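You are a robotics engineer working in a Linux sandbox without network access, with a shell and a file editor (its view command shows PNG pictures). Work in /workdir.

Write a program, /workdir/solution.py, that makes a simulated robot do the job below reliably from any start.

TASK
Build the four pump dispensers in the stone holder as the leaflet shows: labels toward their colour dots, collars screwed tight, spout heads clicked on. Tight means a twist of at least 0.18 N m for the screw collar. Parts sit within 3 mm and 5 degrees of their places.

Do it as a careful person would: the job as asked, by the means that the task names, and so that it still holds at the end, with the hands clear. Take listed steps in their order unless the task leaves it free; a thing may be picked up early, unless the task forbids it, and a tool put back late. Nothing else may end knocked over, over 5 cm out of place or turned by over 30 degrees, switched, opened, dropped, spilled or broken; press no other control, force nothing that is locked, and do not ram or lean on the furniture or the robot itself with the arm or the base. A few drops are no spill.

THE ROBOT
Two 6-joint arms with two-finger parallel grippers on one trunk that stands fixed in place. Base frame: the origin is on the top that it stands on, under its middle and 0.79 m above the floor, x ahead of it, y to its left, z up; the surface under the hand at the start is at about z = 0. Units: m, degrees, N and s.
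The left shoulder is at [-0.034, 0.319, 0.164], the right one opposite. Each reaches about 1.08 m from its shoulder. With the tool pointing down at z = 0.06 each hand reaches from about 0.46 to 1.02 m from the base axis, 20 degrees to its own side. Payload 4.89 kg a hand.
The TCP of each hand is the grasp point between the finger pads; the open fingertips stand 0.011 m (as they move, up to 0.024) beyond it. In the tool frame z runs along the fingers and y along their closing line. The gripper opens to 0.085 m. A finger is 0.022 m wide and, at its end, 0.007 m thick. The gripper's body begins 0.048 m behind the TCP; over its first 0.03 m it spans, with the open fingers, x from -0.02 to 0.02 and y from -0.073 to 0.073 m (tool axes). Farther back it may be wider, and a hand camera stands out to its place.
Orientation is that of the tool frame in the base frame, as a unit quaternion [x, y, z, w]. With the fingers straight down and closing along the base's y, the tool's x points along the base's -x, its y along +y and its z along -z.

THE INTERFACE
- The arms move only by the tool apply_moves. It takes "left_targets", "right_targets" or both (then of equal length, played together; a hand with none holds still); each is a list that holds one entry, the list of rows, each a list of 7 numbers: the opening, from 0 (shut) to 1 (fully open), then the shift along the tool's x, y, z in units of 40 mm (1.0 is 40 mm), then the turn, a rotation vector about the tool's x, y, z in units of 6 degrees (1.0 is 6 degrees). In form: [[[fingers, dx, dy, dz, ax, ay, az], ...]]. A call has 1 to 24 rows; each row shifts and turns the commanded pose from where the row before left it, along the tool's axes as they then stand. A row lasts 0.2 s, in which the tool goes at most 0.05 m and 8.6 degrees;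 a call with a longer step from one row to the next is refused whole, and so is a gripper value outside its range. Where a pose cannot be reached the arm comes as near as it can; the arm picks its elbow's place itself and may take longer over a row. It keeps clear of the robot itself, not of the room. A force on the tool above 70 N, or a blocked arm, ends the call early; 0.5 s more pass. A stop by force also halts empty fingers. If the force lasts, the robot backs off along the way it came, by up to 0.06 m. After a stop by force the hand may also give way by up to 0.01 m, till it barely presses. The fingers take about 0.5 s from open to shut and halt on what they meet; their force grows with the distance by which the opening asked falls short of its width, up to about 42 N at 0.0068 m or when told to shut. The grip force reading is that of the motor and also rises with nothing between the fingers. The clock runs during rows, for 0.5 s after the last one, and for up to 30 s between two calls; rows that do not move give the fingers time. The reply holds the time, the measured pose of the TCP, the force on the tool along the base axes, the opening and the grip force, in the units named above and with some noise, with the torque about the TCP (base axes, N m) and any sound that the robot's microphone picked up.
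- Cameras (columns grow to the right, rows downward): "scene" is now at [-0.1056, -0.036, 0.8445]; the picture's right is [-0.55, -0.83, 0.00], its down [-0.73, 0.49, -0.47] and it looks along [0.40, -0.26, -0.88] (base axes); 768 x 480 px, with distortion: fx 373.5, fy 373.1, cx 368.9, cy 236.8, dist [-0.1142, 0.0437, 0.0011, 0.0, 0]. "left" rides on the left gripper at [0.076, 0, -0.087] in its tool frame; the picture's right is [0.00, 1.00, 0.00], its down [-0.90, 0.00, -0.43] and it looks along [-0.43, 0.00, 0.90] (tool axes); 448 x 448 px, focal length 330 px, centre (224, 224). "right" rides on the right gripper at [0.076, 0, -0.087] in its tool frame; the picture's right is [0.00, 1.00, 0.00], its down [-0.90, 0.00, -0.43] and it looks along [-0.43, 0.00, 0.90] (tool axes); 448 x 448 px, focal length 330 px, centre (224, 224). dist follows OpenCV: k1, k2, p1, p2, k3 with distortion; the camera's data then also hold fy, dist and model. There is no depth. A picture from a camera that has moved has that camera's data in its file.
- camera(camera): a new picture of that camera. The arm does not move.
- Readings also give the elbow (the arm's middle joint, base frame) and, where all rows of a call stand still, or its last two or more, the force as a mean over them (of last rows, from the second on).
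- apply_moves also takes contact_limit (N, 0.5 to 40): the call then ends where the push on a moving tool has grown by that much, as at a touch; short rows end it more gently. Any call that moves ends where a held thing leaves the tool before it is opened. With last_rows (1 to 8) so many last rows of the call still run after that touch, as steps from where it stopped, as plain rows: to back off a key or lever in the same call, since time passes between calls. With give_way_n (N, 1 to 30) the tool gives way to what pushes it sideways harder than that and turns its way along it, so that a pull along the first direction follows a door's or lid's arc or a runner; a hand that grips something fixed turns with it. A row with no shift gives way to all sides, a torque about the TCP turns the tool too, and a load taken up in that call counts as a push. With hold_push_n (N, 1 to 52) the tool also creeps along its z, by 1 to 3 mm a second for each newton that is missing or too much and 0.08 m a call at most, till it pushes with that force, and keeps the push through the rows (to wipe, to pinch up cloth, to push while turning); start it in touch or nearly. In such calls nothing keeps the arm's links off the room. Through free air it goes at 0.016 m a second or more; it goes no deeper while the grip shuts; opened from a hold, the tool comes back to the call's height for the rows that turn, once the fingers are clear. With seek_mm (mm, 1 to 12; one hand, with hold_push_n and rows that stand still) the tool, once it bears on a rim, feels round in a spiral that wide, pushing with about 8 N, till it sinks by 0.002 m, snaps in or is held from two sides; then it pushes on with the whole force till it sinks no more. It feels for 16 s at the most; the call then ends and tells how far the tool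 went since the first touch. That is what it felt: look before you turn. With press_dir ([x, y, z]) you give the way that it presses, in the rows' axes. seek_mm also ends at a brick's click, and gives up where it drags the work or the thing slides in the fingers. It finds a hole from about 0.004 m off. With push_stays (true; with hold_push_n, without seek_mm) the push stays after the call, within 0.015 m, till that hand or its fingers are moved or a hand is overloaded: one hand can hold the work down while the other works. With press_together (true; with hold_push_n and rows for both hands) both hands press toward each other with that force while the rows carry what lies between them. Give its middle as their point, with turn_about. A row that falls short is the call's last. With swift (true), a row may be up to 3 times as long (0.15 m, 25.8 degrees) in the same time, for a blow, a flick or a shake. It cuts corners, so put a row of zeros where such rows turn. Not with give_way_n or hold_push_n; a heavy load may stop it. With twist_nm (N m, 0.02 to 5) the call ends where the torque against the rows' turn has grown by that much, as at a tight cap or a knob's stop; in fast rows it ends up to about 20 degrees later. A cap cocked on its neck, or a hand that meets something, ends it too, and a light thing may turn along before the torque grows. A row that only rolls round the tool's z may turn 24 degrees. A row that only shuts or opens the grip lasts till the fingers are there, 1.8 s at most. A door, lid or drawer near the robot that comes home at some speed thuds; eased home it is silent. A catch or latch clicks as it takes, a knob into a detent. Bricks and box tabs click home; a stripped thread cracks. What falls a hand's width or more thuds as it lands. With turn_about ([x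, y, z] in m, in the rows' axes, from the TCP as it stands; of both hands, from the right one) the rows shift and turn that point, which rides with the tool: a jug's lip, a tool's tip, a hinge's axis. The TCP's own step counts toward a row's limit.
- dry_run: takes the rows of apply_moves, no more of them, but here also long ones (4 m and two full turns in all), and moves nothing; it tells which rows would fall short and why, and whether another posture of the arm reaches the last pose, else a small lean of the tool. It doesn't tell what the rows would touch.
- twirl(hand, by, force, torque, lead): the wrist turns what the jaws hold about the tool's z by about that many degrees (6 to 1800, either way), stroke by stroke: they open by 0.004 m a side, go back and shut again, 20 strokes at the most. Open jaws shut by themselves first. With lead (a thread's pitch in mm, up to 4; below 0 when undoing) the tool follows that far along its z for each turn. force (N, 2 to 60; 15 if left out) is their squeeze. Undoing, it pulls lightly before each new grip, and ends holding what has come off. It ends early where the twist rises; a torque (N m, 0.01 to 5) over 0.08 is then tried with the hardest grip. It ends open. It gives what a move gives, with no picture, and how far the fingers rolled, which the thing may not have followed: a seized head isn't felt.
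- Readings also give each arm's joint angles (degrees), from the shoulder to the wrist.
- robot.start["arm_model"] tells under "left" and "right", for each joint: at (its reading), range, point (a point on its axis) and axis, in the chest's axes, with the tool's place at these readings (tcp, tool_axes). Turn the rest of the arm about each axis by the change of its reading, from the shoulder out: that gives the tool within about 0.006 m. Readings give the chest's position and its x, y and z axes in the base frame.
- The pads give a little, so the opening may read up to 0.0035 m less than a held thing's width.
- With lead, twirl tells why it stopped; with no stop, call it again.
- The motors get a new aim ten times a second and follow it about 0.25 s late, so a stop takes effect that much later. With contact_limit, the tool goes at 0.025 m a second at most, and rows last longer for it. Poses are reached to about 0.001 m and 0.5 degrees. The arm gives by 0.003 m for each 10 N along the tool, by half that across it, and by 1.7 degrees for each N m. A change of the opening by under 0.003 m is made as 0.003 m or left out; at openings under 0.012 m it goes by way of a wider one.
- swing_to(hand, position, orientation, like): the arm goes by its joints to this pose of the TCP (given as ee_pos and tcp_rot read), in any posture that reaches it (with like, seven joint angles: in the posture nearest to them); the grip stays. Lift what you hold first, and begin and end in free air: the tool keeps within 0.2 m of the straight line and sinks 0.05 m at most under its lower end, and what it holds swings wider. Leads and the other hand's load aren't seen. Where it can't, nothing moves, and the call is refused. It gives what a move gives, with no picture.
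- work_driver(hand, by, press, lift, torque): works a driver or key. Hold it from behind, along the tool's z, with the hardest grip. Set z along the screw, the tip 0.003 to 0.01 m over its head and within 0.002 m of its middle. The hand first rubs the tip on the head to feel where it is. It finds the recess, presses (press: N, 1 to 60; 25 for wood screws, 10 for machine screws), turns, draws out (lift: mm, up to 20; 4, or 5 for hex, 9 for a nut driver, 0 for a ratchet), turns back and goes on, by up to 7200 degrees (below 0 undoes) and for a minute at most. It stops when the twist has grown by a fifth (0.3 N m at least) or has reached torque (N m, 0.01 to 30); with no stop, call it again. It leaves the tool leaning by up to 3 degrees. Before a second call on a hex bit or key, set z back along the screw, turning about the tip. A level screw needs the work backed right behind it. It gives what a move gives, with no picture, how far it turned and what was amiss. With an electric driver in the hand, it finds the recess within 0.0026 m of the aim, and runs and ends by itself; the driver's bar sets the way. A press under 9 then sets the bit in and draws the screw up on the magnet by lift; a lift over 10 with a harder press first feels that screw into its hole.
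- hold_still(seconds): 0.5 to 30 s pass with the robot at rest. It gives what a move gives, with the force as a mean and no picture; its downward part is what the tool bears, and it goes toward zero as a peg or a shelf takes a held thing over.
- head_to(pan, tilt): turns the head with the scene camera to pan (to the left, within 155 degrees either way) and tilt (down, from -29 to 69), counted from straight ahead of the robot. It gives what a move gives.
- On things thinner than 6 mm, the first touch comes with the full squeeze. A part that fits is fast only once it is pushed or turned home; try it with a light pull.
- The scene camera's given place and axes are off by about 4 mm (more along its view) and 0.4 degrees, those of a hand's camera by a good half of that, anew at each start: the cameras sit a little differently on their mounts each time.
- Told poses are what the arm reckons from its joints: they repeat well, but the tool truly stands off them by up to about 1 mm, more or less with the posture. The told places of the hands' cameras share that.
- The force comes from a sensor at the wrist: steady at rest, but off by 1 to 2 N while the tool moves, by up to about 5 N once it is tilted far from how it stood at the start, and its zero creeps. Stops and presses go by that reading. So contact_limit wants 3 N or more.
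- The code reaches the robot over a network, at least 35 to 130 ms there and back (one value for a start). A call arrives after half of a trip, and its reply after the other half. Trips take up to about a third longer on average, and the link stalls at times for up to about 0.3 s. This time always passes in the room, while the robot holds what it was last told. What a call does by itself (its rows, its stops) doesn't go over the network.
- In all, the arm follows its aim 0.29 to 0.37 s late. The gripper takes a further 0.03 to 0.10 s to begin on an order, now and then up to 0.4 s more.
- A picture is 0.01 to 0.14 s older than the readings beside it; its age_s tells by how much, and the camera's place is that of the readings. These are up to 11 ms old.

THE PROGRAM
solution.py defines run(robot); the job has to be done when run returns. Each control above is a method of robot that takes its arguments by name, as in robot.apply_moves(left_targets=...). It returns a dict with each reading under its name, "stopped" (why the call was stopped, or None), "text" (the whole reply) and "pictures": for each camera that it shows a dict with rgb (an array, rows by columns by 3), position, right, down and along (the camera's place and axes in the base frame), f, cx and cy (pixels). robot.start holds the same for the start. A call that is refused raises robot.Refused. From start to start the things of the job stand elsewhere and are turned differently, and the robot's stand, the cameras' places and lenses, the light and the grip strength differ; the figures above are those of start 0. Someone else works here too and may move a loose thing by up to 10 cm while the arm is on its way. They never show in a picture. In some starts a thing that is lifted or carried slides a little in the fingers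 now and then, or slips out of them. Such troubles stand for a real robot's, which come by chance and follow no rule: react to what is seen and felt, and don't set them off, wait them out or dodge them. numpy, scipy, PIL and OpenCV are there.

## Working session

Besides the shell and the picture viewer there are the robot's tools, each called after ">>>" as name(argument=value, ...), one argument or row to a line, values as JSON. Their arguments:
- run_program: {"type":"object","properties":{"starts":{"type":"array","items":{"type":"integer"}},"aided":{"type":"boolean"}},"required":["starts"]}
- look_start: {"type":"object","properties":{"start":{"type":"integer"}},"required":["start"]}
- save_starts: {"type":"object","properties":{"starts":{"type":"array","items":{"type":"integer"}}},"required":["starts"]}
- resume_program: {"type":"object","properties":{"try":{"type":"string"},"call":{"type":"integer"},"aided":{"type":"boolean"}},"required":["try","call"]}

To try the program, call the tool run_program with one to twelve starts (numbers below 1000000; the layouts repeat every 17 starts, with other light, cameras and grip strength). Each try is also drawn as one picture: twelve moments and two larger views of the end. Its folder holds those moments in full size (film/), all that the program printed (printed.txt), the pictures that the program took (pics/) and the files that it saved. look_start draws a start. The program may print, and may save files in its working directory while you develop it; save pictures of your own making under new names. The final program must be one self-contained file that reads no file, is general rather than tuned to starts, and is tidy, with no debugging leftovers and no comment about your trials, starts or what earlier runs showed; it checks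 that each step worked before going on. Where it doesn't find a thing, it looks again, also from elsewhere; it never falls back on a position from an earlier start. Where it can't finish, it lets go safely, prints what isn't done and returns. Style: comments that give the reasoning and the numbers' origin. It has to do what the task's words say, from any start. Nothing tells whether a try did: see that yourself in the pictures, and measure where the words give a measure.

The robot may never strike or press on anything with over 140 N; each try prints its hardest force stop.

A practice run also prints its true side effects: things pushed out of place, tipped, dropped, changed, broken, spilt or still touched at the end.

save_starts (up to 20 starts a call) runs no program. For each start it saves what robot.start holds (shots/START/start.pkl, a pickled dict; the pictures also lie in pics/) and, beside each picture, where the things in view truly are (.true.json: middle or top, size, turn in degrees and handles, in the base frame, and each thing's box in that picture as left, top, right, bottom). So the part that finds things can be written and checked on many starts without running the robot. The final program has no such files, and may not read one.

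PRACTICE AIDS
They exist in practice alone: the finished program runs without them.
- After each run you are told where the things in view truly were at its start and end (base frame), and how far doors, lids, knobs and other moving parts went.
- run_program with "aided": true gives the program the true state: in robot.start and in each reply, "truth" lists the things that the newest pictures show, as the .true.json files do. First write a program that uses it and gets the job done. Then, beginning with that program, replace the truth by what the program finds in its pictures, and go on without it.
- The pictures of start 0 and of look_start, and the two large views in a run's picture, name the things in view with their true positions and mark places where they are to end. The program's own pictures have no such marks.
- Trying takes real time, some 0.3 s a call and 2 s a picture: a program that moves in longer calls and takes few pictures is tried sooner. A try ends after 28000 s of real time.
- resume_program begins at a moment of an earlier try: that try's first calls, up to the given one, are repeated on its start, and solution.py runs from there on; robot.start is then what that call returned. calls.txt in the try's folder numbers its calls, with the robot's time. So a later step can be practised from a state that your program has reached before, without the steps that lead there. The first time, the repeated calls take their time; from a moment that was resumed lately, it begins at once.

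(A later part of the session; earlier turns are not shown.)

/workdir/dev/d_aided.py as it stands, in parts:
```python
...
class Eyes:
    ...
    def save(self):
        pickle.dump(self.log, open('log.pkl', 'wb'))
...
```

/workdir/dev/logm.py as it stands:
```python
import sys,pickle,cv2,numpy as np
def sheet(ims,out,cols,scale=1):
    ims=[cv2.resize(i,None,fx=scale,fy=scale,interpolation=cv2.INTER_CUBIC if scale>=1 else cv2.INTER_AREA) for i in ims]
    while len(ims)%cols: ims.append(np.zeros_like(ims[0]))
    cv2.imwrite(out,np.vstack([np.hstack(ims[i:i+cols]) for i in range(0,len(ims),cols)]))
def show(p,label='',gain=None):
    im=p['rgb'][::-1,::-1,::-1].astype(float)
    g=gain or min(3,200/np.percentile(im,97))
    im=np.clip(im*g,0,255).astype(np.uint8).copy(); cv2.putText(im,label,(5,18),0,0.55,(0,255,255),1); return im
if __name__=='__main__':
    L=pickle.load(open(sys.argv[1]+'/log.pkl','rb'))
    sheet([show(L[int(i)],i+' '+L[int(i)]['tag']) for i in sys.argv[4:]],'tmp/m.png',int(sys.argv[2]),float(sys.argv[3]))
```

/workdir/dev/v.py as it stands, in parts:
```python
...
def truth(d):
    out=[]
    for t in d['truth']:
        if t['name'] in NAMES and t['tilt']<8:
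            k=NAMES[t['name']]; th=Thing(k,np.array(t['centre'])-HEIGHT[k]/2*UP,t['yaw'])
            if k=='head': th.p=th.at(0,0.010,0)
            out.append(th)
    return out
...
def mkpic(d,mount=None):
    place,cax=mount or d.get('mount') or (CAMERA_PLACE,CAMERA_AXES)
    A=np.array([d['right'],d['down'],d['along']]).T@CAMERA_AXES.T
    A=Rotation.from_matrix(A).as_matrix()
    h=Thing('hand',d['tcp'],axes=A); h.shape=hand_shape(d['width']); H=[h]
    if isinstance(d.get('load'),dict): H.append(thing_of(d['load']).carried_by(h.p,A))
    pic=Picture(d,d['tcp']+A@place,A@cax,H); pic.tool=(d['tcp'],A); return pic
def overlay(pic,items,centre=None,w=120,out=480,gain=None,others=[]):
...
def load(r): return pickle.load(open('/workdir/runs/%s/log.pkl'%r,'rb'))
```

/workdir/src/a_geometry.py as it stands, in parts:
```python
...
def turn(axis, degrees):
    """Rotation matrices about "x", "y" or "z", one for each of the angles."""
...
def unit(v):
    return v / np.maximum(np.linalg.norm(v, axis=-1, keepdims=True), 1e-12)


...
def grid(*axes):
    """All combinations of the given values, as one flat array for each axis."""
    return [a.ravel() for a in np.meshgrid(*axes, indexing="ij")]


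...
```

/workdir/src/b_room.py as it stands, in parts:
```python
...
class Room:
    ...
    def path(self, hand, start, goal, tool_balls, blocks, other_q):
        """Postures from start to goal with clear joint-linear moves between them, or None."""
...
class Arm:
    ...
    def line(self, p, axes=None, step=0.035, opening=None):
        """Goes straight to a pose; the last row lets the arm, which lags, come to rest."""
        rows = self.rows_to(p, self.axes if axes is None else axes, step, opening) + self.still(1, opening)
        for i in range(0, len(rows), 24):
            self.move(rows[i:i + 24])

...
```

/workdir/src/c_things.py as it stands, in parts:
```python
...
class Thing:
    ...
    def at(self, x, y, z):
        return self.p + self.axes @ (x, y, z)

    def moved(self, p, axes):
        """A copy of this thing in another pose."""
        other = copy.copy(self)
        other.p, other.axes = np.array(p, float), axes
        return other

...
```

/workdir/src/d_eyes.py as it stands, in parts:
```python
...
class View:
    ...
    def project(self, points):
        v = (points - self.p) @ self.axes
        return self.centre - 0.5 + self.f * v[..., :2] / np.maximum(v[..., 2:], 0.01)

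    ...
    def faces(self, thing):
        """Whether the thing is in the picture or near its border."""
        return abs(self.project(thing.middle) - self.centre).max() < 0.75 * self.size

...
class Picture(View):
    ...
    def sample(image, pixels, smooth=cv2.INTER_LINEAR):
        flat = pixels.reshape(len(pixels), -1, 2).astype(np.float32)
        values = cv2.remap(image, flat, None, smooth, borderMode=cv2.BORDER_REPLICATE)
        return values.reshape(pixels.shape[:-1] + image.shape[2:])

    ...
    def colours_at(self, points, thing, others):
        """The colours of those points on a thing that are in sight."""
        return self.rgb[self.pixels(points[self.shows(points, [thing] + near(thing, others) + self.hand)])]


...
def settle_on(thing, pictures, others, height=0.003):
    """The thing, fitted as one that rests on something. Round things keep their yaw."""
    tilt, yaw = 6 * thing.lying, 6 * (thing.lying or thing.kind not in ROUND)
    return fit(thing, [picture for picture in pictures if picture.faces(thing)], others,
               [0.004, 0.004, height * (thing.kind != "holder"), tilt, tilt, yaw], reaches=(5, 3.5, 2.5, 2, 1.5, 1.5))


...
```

```bash
cd /workdir; grep -v "stops so far" runs/020_start3/printed.txt | tail -n +231 | cut -c1-200 | head -70; cat runs/020_start3/calls.txt | sed -n 247,252p | cut -c1-600
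```

```text
    rise collar 1.5
TIGHTEN #302 t856 3
    screw ('right', np.float64(120.0), 3)
    measure pic[69] bottle moved [-0.8  0.2  0. ] 0 sc 0.90 ERR [-0.4 -0.5 -0.5] -1
    on_axis pic69 collar moved [0.  0.2 1.3] -0 sc 0.80 ERR [-0.3 -0.2  1.3]
    rise collar 9.8
    feel #307 t866 False off [-0.  -0.4 -1.3] f [-0.1  0.2  0.4] w 45.6
      #308 t930 twirl ['fingers rolled: 980.0', 'strokes: 6']
    measure pic[70] bottle moved [ 0.5 -0.   0. ] -2 sc 0.81 ERR [ 0.1 -0.5 -0.5] -0
    on_axis pic70 collar moved [ 0.1  0.3 -7.1] 0 sc 0.85 ERR [ 0.2 -0.2  0.9]
    rise collar 1.4
Trouble: a collar is not screwed home yet.
  TIDY #310 t931 [ 289.9 -232.3  186.2]
TIGHTEN #311 t934 3
    screw ('right', np.float64(120.0), 4)
    measure pic[71] bottle moved [-0.1 -0.   0. ] 0 sc 0.89 ERR [-0.  -0.5 -0.5] 0
    on_axis pic71 collar moved [-0.   0.3 -6.4] -0 sc 0.77 ERR [-0.  -0.2  1.6]
    rise collar 2.1
    feel #316 t944 False off [ 0.  -0.1  0.3] f [-0.2 -0.3  0.1] w 44.9
      #317 t968 twirl ['fingers rolled: 114.0', 'strokes: 3', 'stopped: the twist at the wrist rose to the torque asked for']
    measure pic[72] bottle moved [1.2 1.2 0. ] 8 sc 0.91 ERR [ 1.2  0.7 -0.5] 4
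    on_axis pic72 collar moved [-0.6 -0.3 -3.1] -0 sc 0.89 ERR [ 0.6  0.4 -0.5]
    rise collar -1.0
PICK #319 t969 right head [ 192.3 -144.1   -0.3] y119 heading 209 lean 0 cost 3 -> 0 head [289.  -27.1 122.5] y-90 cpu 218 real 1401
    measure pic[73] head moved [ 1.4 -0.5  0.3] -1 sc 0.91 (no truth)
    measure pic[73, 74] head moved [-0.1 -0.1  0. ] 0 sc 0.92 ERR [0.4 0.1 0. ] -0
    feel #326 t983 False off [0.1 0.3 0.3] f [-0.7  0.6  0. ] w 36.0
    in_hand pic75 moved [-1.2  0.  -0.1] turn [-0.1 -0.6 -0.4] sc 0.89 (no truth)
    measure pic[75] collar moved [ 0.2 -0.   0. ] 0 sc 0.90 ERR [ 0.4 -0.1  0.5]
    measure pic[75] pump moved [1.1 0.8 0. ] 0 sc 0.81 ERR [ 0.2  0.5 -0. ]
    feel #334 t999 True off [ 0.4  0.4 15.8] f [-0.5  0.6 -1. ] w 20.1
      #335 t1000 apply_moves ['heard: snap']
    feel #335 t1000 True off [0.6 0.2 8.4] f [-0.6  0.3  1.5] w 20.1
    measure pic[76] bottle moved [1.1 0.7 0. ] 2 sc 0.92 ERR [ 0.3  0.4 -0.5] -0
    on_axis pic76 head moved [0.  0.3 2.1] -0 sc 0.93 (no truth)
    rise head 2.1
PICK #338 t1003 right head [258.9 179.3   5.7] y-142 heading 128 lean 0 cost 3 -> 1 head [289.1 -95.1 122.5] y-90 cpu 226 real 1457
    measure pic[77] head moved [ 1.3 -0.4  0.3] 0 sc 0.86 ERR [ 0.1 -0.3  0. ] 0
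    measure pic[77, 78] head moved [0.4 0.1 0. ] 0 sc 0.81 ERR [ 0.4 -0.2  0. ] 0
    feel #346 t1022 False off [-0.8 -0.1  0. ] f [-1.   0.4  0.2] w 36.4
    in_hand pic79 moved [-0.2 -0.1 -0.2] turn [0.1 1.1 0.2] sc 0.81 ERR [ 0.7 -0.6 -0.8] -1 truetilt 1
    measure pic[79] collar moved [-0.3 -0.   0. ] 0 sc 0.71 ERR [-0.1 -0.1  0.5]
    measure pic[79] pump moved [ 1.1 -2.8  0. ] 0 sc 0.98 ERR [-0.1 -0.  -0. ]
    feel #354 t1035 True off [-0.2  0.2 15.6] f [-0.2  0.3 -1. ] w 20.1
      #355 t1037 apply_moves ['heard: snap']
    feel #355 t1037 True off [1.1 0.2 8.4] f [-0.6  0.1  0.9] w 20.1
    measure pic[80] bottle moved [-1.  -1.5  0. ] -9 sc 0.74 ERR [-0.1  0.2 -0.5] -0
    on_axis pic80 head moved [ 0.1 -0.7 -0.5] 0 sc 0.89 ERR [ 1.  -0.6 -0. ] 0 truetilt 1
    rise head -0.5
PICK #358 t1039 right head [218.   50.3   5.4] y116 heading 386 lean 0 cost 6 -> 2 head [ 289.1 -163.1  122.5] y-90 cpu 234 real 1528
    measure pic[81] head moved [ 1.2 -0.1  0.6] -0 sc 0.88 ERR [0.2 0.5 0. ] 0
    measure pic[81, 82] head moved [ 0.3 -0.2  0. ] 0 sc 0.83 ERR [0.4 0.4 0. ] 0
    feel #367 t1059 False off [ 0.8 -0.  -0.2] f [-0.9  0.4  0.3] w 36.4
    in_hand pic83 moved [-0.2 -0.  -0.2] turn [0.  1.  0.8] sc 0.84 ERR [ 0.3 -0.1 -0.1] 0
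    measure pic[83] collar moved [-1.1  1.   0. ] 0 sc 0.89 ERR [ 0.2 -0.6  0.5]
    measure pic[83] pump moved [ 0.6 -0.7  0. ] 0 sc 0.95 ERR [ 0.5 -0.2 -0. ]
    feel #376 t1077 True off [ 0.6  0.3 16.8] f [-0.8  0.5 -1.2] w 20.1
      #377 t1079 apply_moves ['heard: snap']
    feel #377 t1079 True off [ 0.2 -0.2  8.3] f [-0.8  0.7  1.7] w 20.1
    measure pic[84] bottle moved [-0.5  0.   0. ] -0 sc 0.80 ERR [-0.6 -0.3 -0.5] 0
    on_axis pic84 head moved [-0.   0.4 -0.1] -0 sc 0.84 ERR [0.4 0.2 0.3] -0 truetilt 1
    rise head -0.1
PICK #380 t1081 left head [177.6 182.7   7.1] y-149 heading 121 lean 15 cost 13 -> 3 head [ 289.1 -231.1  122.5] y-90 cpu 241 real 1601
    measure pic[85] head moved [ 0.5  0.4 -1.1] 0 sc 0.89 ERR [-1.  -0.2  0. ] -0
    measure pic[85, 86] head moved [0.2 0.  0. ] 0 sc 0.92 ERR [-0.9 -0.3  0. ] 0
    feel #390 t1104 False off [ 0.2 -0.  -0.2] f [-0.5  1.7  0.9] w 36.0
    in_hand pic87 moved [-0.1  0.  -0. ] turn [ 0.3  0.4 -0.6] sc 0.85 ERR [-0.4  0.4 -1.5] -0 truetilt 1
    measure pic[87] collar moved [-1.9  0.6  0. ] 0 sc 0.76 ERR [-1.9  0.1  0.5]
    measure pic[87] pump moved [-1.3  1.5  0. ] 0 sc 0.92 ERR [-0.9  0.6 -0. ]
    feel #398 t1118 True off [ 0.8 -0.7 15.3] f [-0.7  0.3 -0.6] w 20.1
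247 516.0 s apply_moves
248 517.5 s apply_moves
249 584.8 s twirl
250 586.1 s apply_moves
251 586.2 s camera
252 589.2 s apply_moves
```

```bash
cd /workdir; export OMP_NUM_THREADS=1 OPENBLAS_NUM_THREADS=1; cat > tmp/a.py <<'E'
import sys; sys.path.insert(0,'/workdir/dev')
from v import *
L=load('020_start0')
ims=[]
for i in range(3):
    p=mkpic(L[i]); ims.append(overlay(p,[],np.array([.38,.03,.04]),w=200))
for i in (33,44,45):
    p=mkpic(L[i]); ims.append(overlay(p,[(p.hand[1],(0,0,255))],p.hand[1].at(0,0,.07),w=110))
sheet(ims,'tmp/m.png',3)
E
python3 tmp/a.py
```

```text
(no output)
```

View /workdir/tmp/m.png

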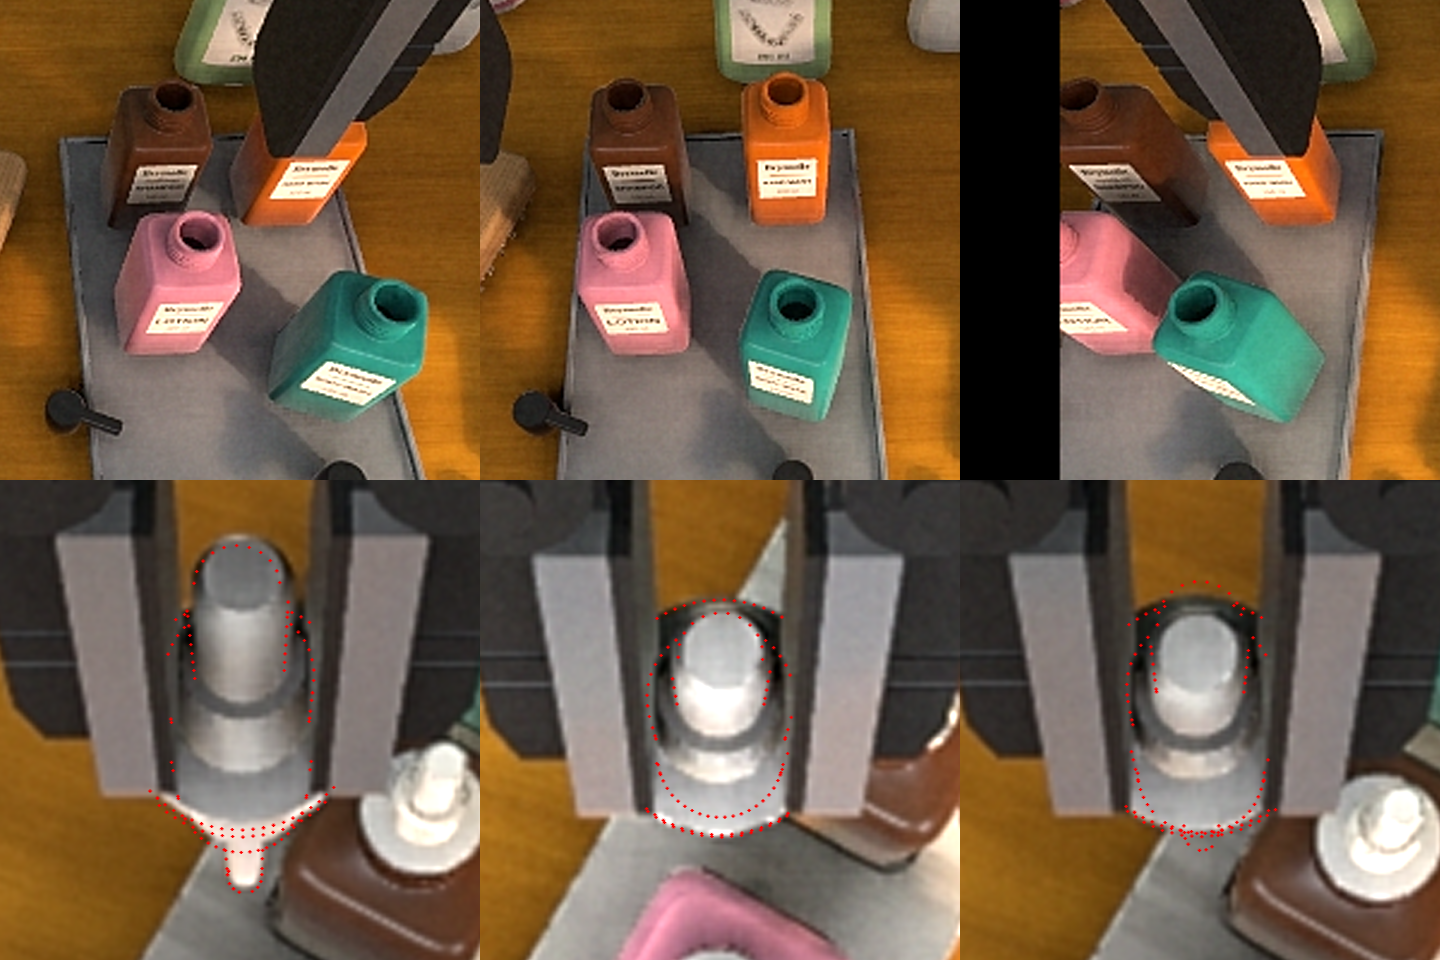

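```bash
cd /workdir; export OMP_NUM_THREADS=1 OPENBLAS_NUM_THREADS=1; cat > tmp/a.py <<'E'
import sys; sys.path.insert(0,'/workdir/dev')
from v import *
ims=[]
for r in ('020_start0','020_start3','019_start7'):
  L=load(r)
  d=L[1]; p=mkpic(d)
  for b in [t for t in truth(d) if t.kind=='bottle']:
    b.p[2]-=0.0005
    u,v=np.meshgrid(np.arange(-0.03,0.03,0.0002),np.arange(0.09,0,-0.0002))
    P=b.p+np.stack([u,0*u-0.022,v],-1)@b.axes.T
    im=p.sample(p.rgb,p.project(P),cv2.INTER_CUBIC)[...,::-1]
    im=np.clip(im*min(3,230/np.percentile(im,97)),0,255).astype(np.uint8).copy()
    for z in range(0,90,10): cv2.line(im,(0,450-z*5),(20,450-z*5),(0,255,255),1); cv2.putText(im,str(z),(22,450-z*5),0,0.4,(0,255,255))
    for x in range(-20,21,10): cv2.line(im,(150+x*5,440),(150+x*5,450),(0,255,255),1)
    ims.append(im)
sheet(ims,'tmp/m.png',6)
E
python3 tmp/a.py
```

```text
(no output)
```

View /workdir/tmp/m.png

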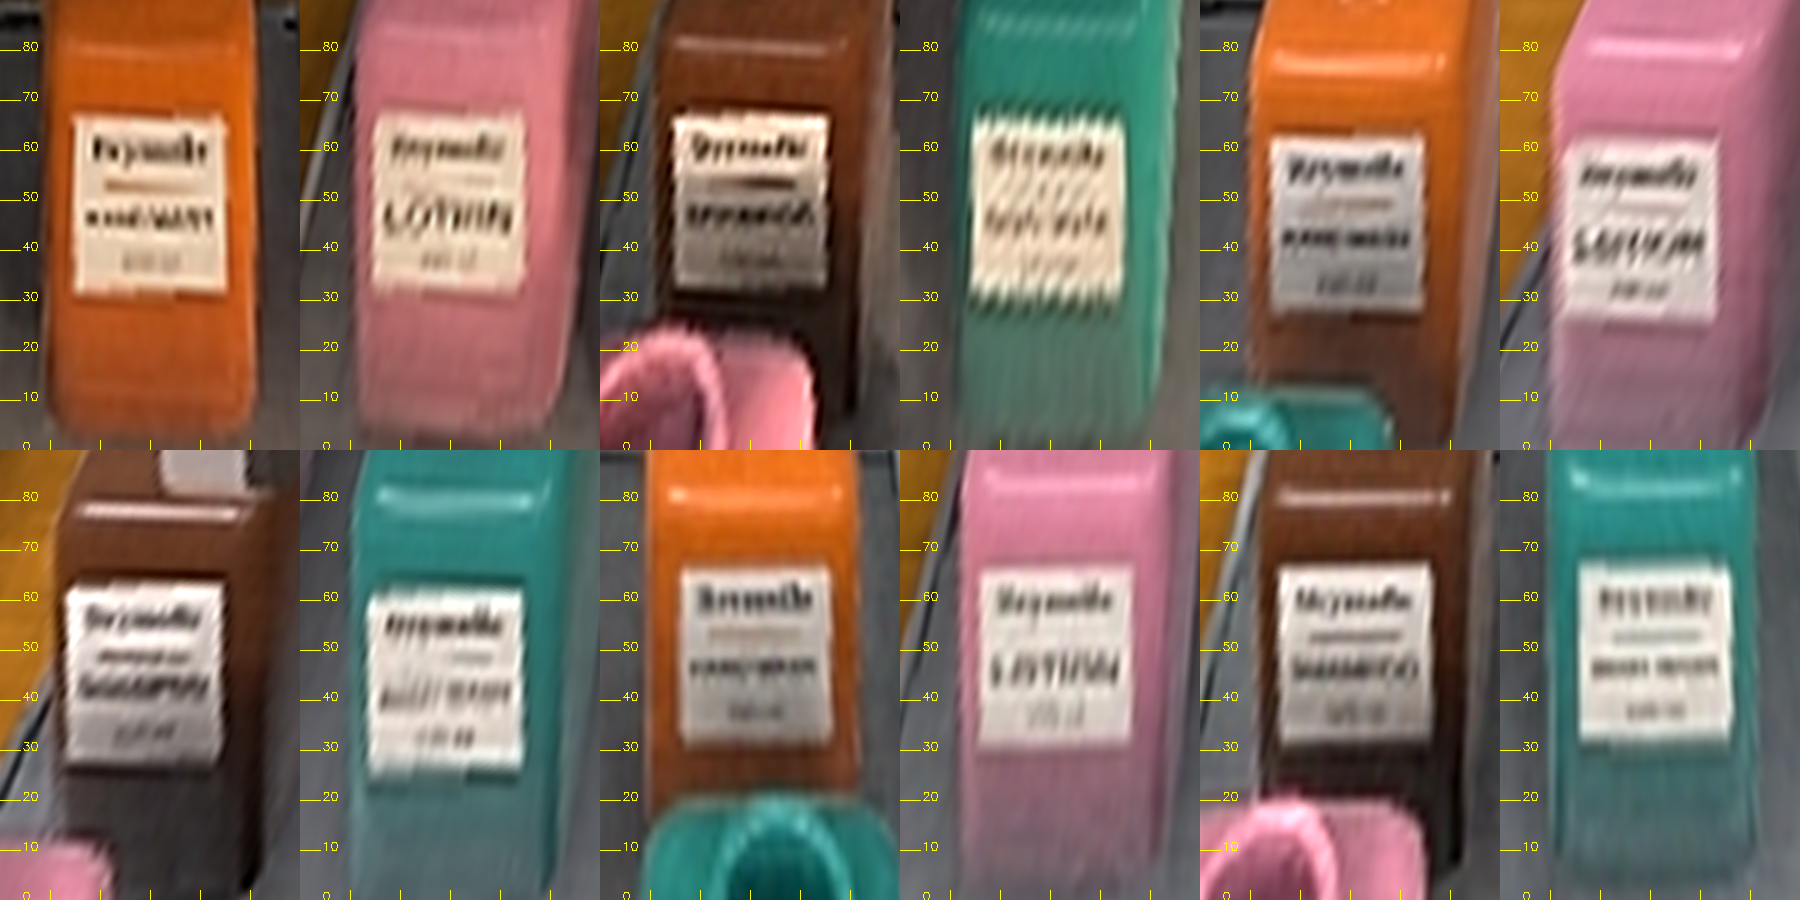

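```bash
cd /workdir; export OMP_NUM_THREADS=1 OPENBLAS_NUM_THREADS=1; ls runs/*/log.pkl runs/*/*.pkl | sort -u; cat > tmp/a.py <<'E'
import sys; sys.path.insert(0,'/workdir/dev')
from v import *
rows=[]
pts=lambda zs: np.column_stack(grid(np.linspace(-0.012,0.012,7),[-0.022],zs))
for f in sorted(glob.glob('runs/*/log.pkl')):
  r=f.split('/')[1]; L=load(r)
  for n,d in enumerate(L[:40]):
    if not isinstance(d,dict) or 'truth' not in d or 'tcp' not in d or 'right' not in d: continue
    try: p=mkpic(d)
    except Exception as e: continue
    T=truth(d)
    for b in [t for t in T if t.kind=='bottle' and t.p[2]<0.012]:
      O=[t for t in T if t is not b]
      s=settle_on(b,[p],O,0) if p.faces(b) else None
      if not s or s.score<0.4: continue
      for k in range(4):
        side=s.moved(s.p,s.axes@turn('z',90*k))
        c=unit(p.p-side.at(0,-0.022,0.05))@-side.axes[:,1]
        if c<0.15: continue
        lab,up,low=(p.colours_at(side.p+q@side.axes.T,side,O) for q in (pts(np.linspace(0.036,0.060,9)),pts([0.070,0.072]),pts([0.021,0.024])))
        if len(lab)<30 or len(up)<6: continue
        Lb=np.percentile(lab,70,axis=0)+8; U=np.median(up,0)+8; W=np.median(low,0)+8 if len(low)>=6 else U*np.nan
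        top=lab[len(lab)//2:]
        rows.append((k==0,c,(Lb/U).max(),(Lb/W).max(),(Lb/np.fmax(U,W)).max(),Lb.min()/Lb.max(),Lb.min()/np.fmax(U,W).min(),lab.mean(1).std()/lab.mean(),Lb.min()/np.median(p.rgb.max(-1)[p.free])))
  print(r,len(rows))
R=np.array(rows); np.save('tmp/lab.npy',R)
for lo,hi in ((0.15,0.25),(0.25,0.35),(0.35,1)):
  for isl in (1,0):
    X=R[(R[:,0]==isl)&(R[:,1]>lo)&(R[:,1]<=hi)]
    print(lo,hi,isl,len(X)); print(np.nanpercentile(X[:,2:],[0,5,50,95,100],axis=0))
E
python3 tmp/a.py
```

```text
runs/015_start12/dry.pkl
runs/016_start0/log.pkl
runs/018_start13/log.pkl
runs/018_start3/log.pkl
runs/019_start14/log.pkl
runs/019_start14/survey.pkl
runs/019_start7/log.pkl
runs/019_start7/survey.pkl
runs/020_start0/log.pkl
runs/020_start3/log.pkl
016_start0 71
018_start13 123
018_start3 168
019_start14 212
019_start7 247
020_start0 310
020_start3 389
0.15 0.25 1 29
[[1.17 1.05 1.05 0.78 1.   0.12 0.77]
 [1.33 1.25 1.18 0.78 1.1  0.12 1.  ]
 [3.47 1.82 1.8  0.91 1.79 0.24 1.26]
 [4.34 2.34 2.28 0.95 2.   0.48 1.93]
 [4.78 2.62 2.35 0.97 2.16 0.58 2.  ]]
0.15 0.25 0 90
[[0.81 0.74 0.74 0.27 0.67 0.01 0.26]
 [1.02 0.88 0.85 0.43 0.72 0.03 0.43]
 [1.44 1.06 0.99 0.75 0.9  0.07 0.58]
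 [2.08 1.42 1.1  0.87 1.07 0.17 0.83]
 [2.71 6.2  1.65 1.   1.65 0.43 1.16]]
0.25 0.35 1 33
[[1.58 1.65 1.58 0.73 1.45 0.14 0.93]
 [1.62 1.74 1.62 0.74 1.51 0.15 0.99]
 [4.   2.39 2.39 0.9  2.16 0.23 1.51]
 [7.35 2.99 2.91 0.96 2.79 0.38 1.96]
 [9.1  3.61 3.15 0.97 3.15 0.49 2.03]]
0.25 0.35 0 48
[[0.8  0.85 0.8  0.21 0.48 0.02 0.26]
 [0.9  0.88 0.85 0.33 0.65 0.02 0.3 ]
 [1.29 1.04 0.93 0.68 0.83 0.07 0.5 ]
 [2.26 1.36 1.15 0.8  1.   0.21 0.83]
 [4.67 2.01 1.27 0.83 1.19 0.45 0.97]]
0.35 1 1 79
[[1.01 1.04 1.01 0.76 0.92 0.12 0.59]
 [1.61 1.63 1.61 0.76 1.47 0.14 0.9 ]
 [4.21 3.16 3.12 0.91 3.03 0.22 1.34]
 [8.35 5.28 5.12 0.97 5.12 0.39 1.99]
 [9.71 6.9  5.92 0.98 5.92 0.63 2.11]]
0.35 1 0 110
[[0.64 0.79 0.64 0.16 0.39 0.02 0.17]
 [0.87 0.97 0.82 0.22 0.61 0.02 0.21]
 [1.15 1.2  0.98 0.53 0.91 0.08 0.33]
 [2.33 2.15 1.53 0.73 1.36 0.57 0.71]
 [3.84 2.87 2.87 0.97 2.15 0.93 0.78]]
```

```bash
cd /workdir; python3 - <<'E'
import numpy as np
np.set_printoptions(precision=2,suppress=True,linewidth=200)
R=np.load('tmp/lab.npy')
e=np.minimum(R[:,4]/1.4,R[:,8]/0.85)
for name,e in (('min',e),('prod',R[:,4]*R[:,8]),('prod2',np.minimum(R[:,4],2)*R[:,8])):
  print(name)
  for lo in (0.15,0.25):
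    m=R[:,1]>lo
    print(' label',np.sort(e[m&(R[:,0]==1)])[:10],' bare',np.sort(e[m&(R[:,0]==0)])[-10:])
e=R[:,4]*R[:,8]
print(R[(R[:,0]==1)&(e<1.7)]); print(R[(R[:,0]==0)&(e>1.0)])
E
```

```text
min
 label [0.7  0.74 0.75 0.84 0.86 0.93 0.95 0.99 0.99 1.  ]  bare [0.75 0.76 0.76 0.76 0.77 0.78 0.8  0.82 0.86 1.18]
 label [0.7  0.74 0.93 1.02 1.04 1.06 1.06 1.07 1.08 1.09]  bare [0.69 0.69 0.7  0.7  0.71 0.71 0.73 0.73 0.74 0.86]
prod
 label [0.6  0.93 0.96 1.4  1.5  1.52 1.52 1.59 1.63 1.8 ]  bare [0.83 0.84 0.86 0.87 0.87 0.92 0.93 1.02 1.79 1.92]
 label [0.6  0.96 1.52 2.04 2.05 2.16 2.21 2.22 2.24 2.28]  bare [0.73 0.74 0.74 0.74 0.78 0.78 0.79 0.86 1.02 1.79]
prod2
 label [0.6  0.93 0.96 1.4  1.5  1.52 1.52 1.59 1.63 1.74]  bare [0.83 0.84 0.86 0.87 0.87 0.92 0.93 1.02 1.25 1.92]
 label [0.6  0.96 1.52 1.74 1.77 1.8  1.81 1.82 1.84 1.85]  bare [0.73 0.74 0.74 0.74 0.78 0.78 0.79 0.86 1.02 1.25]
[[1.   0.61 4.07 1.04 1.04 0.83 0.96 0.63 0.92]
 [1.   0.21 1.26 1.2  1.2  0.78 1.08 0.27 0.77]
 [1.   0.23 1.89 1.41 1.41 0.92 1.4  0.58 1.13]
 [1.   0.2  4.17 1.05 1.05 0.85 1.   0.44 1.45]
 [1.   0.21 3.64 1.42 1.38 0.89 1.38 0.3  1.09]
 [1.   0.16 1.17 1.4  1.17 0.78 1.14 0.18 1.2 ]
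 [1.   0.55 3.61 1.92 1.92 0.88 1.8  0.19 0.79]
 [1.   0.19 1.54 1.39 1.39 0.89 1.31 0.14 1.17]
 [1.   0.4  1.01 1.37 1.01 0.79 0.92 0.32 0.59]]
[[0.   0.77 3.26 2.87 2.87 0.57 2.15 0.61 0.62]
 [0.   0.28 1.21 1.44 1.21 0.54 1.19 0.1  0.84]
 [0.   0.16 2.5  1.65 1.65 1.   1.65 0.32 1.16]]
```

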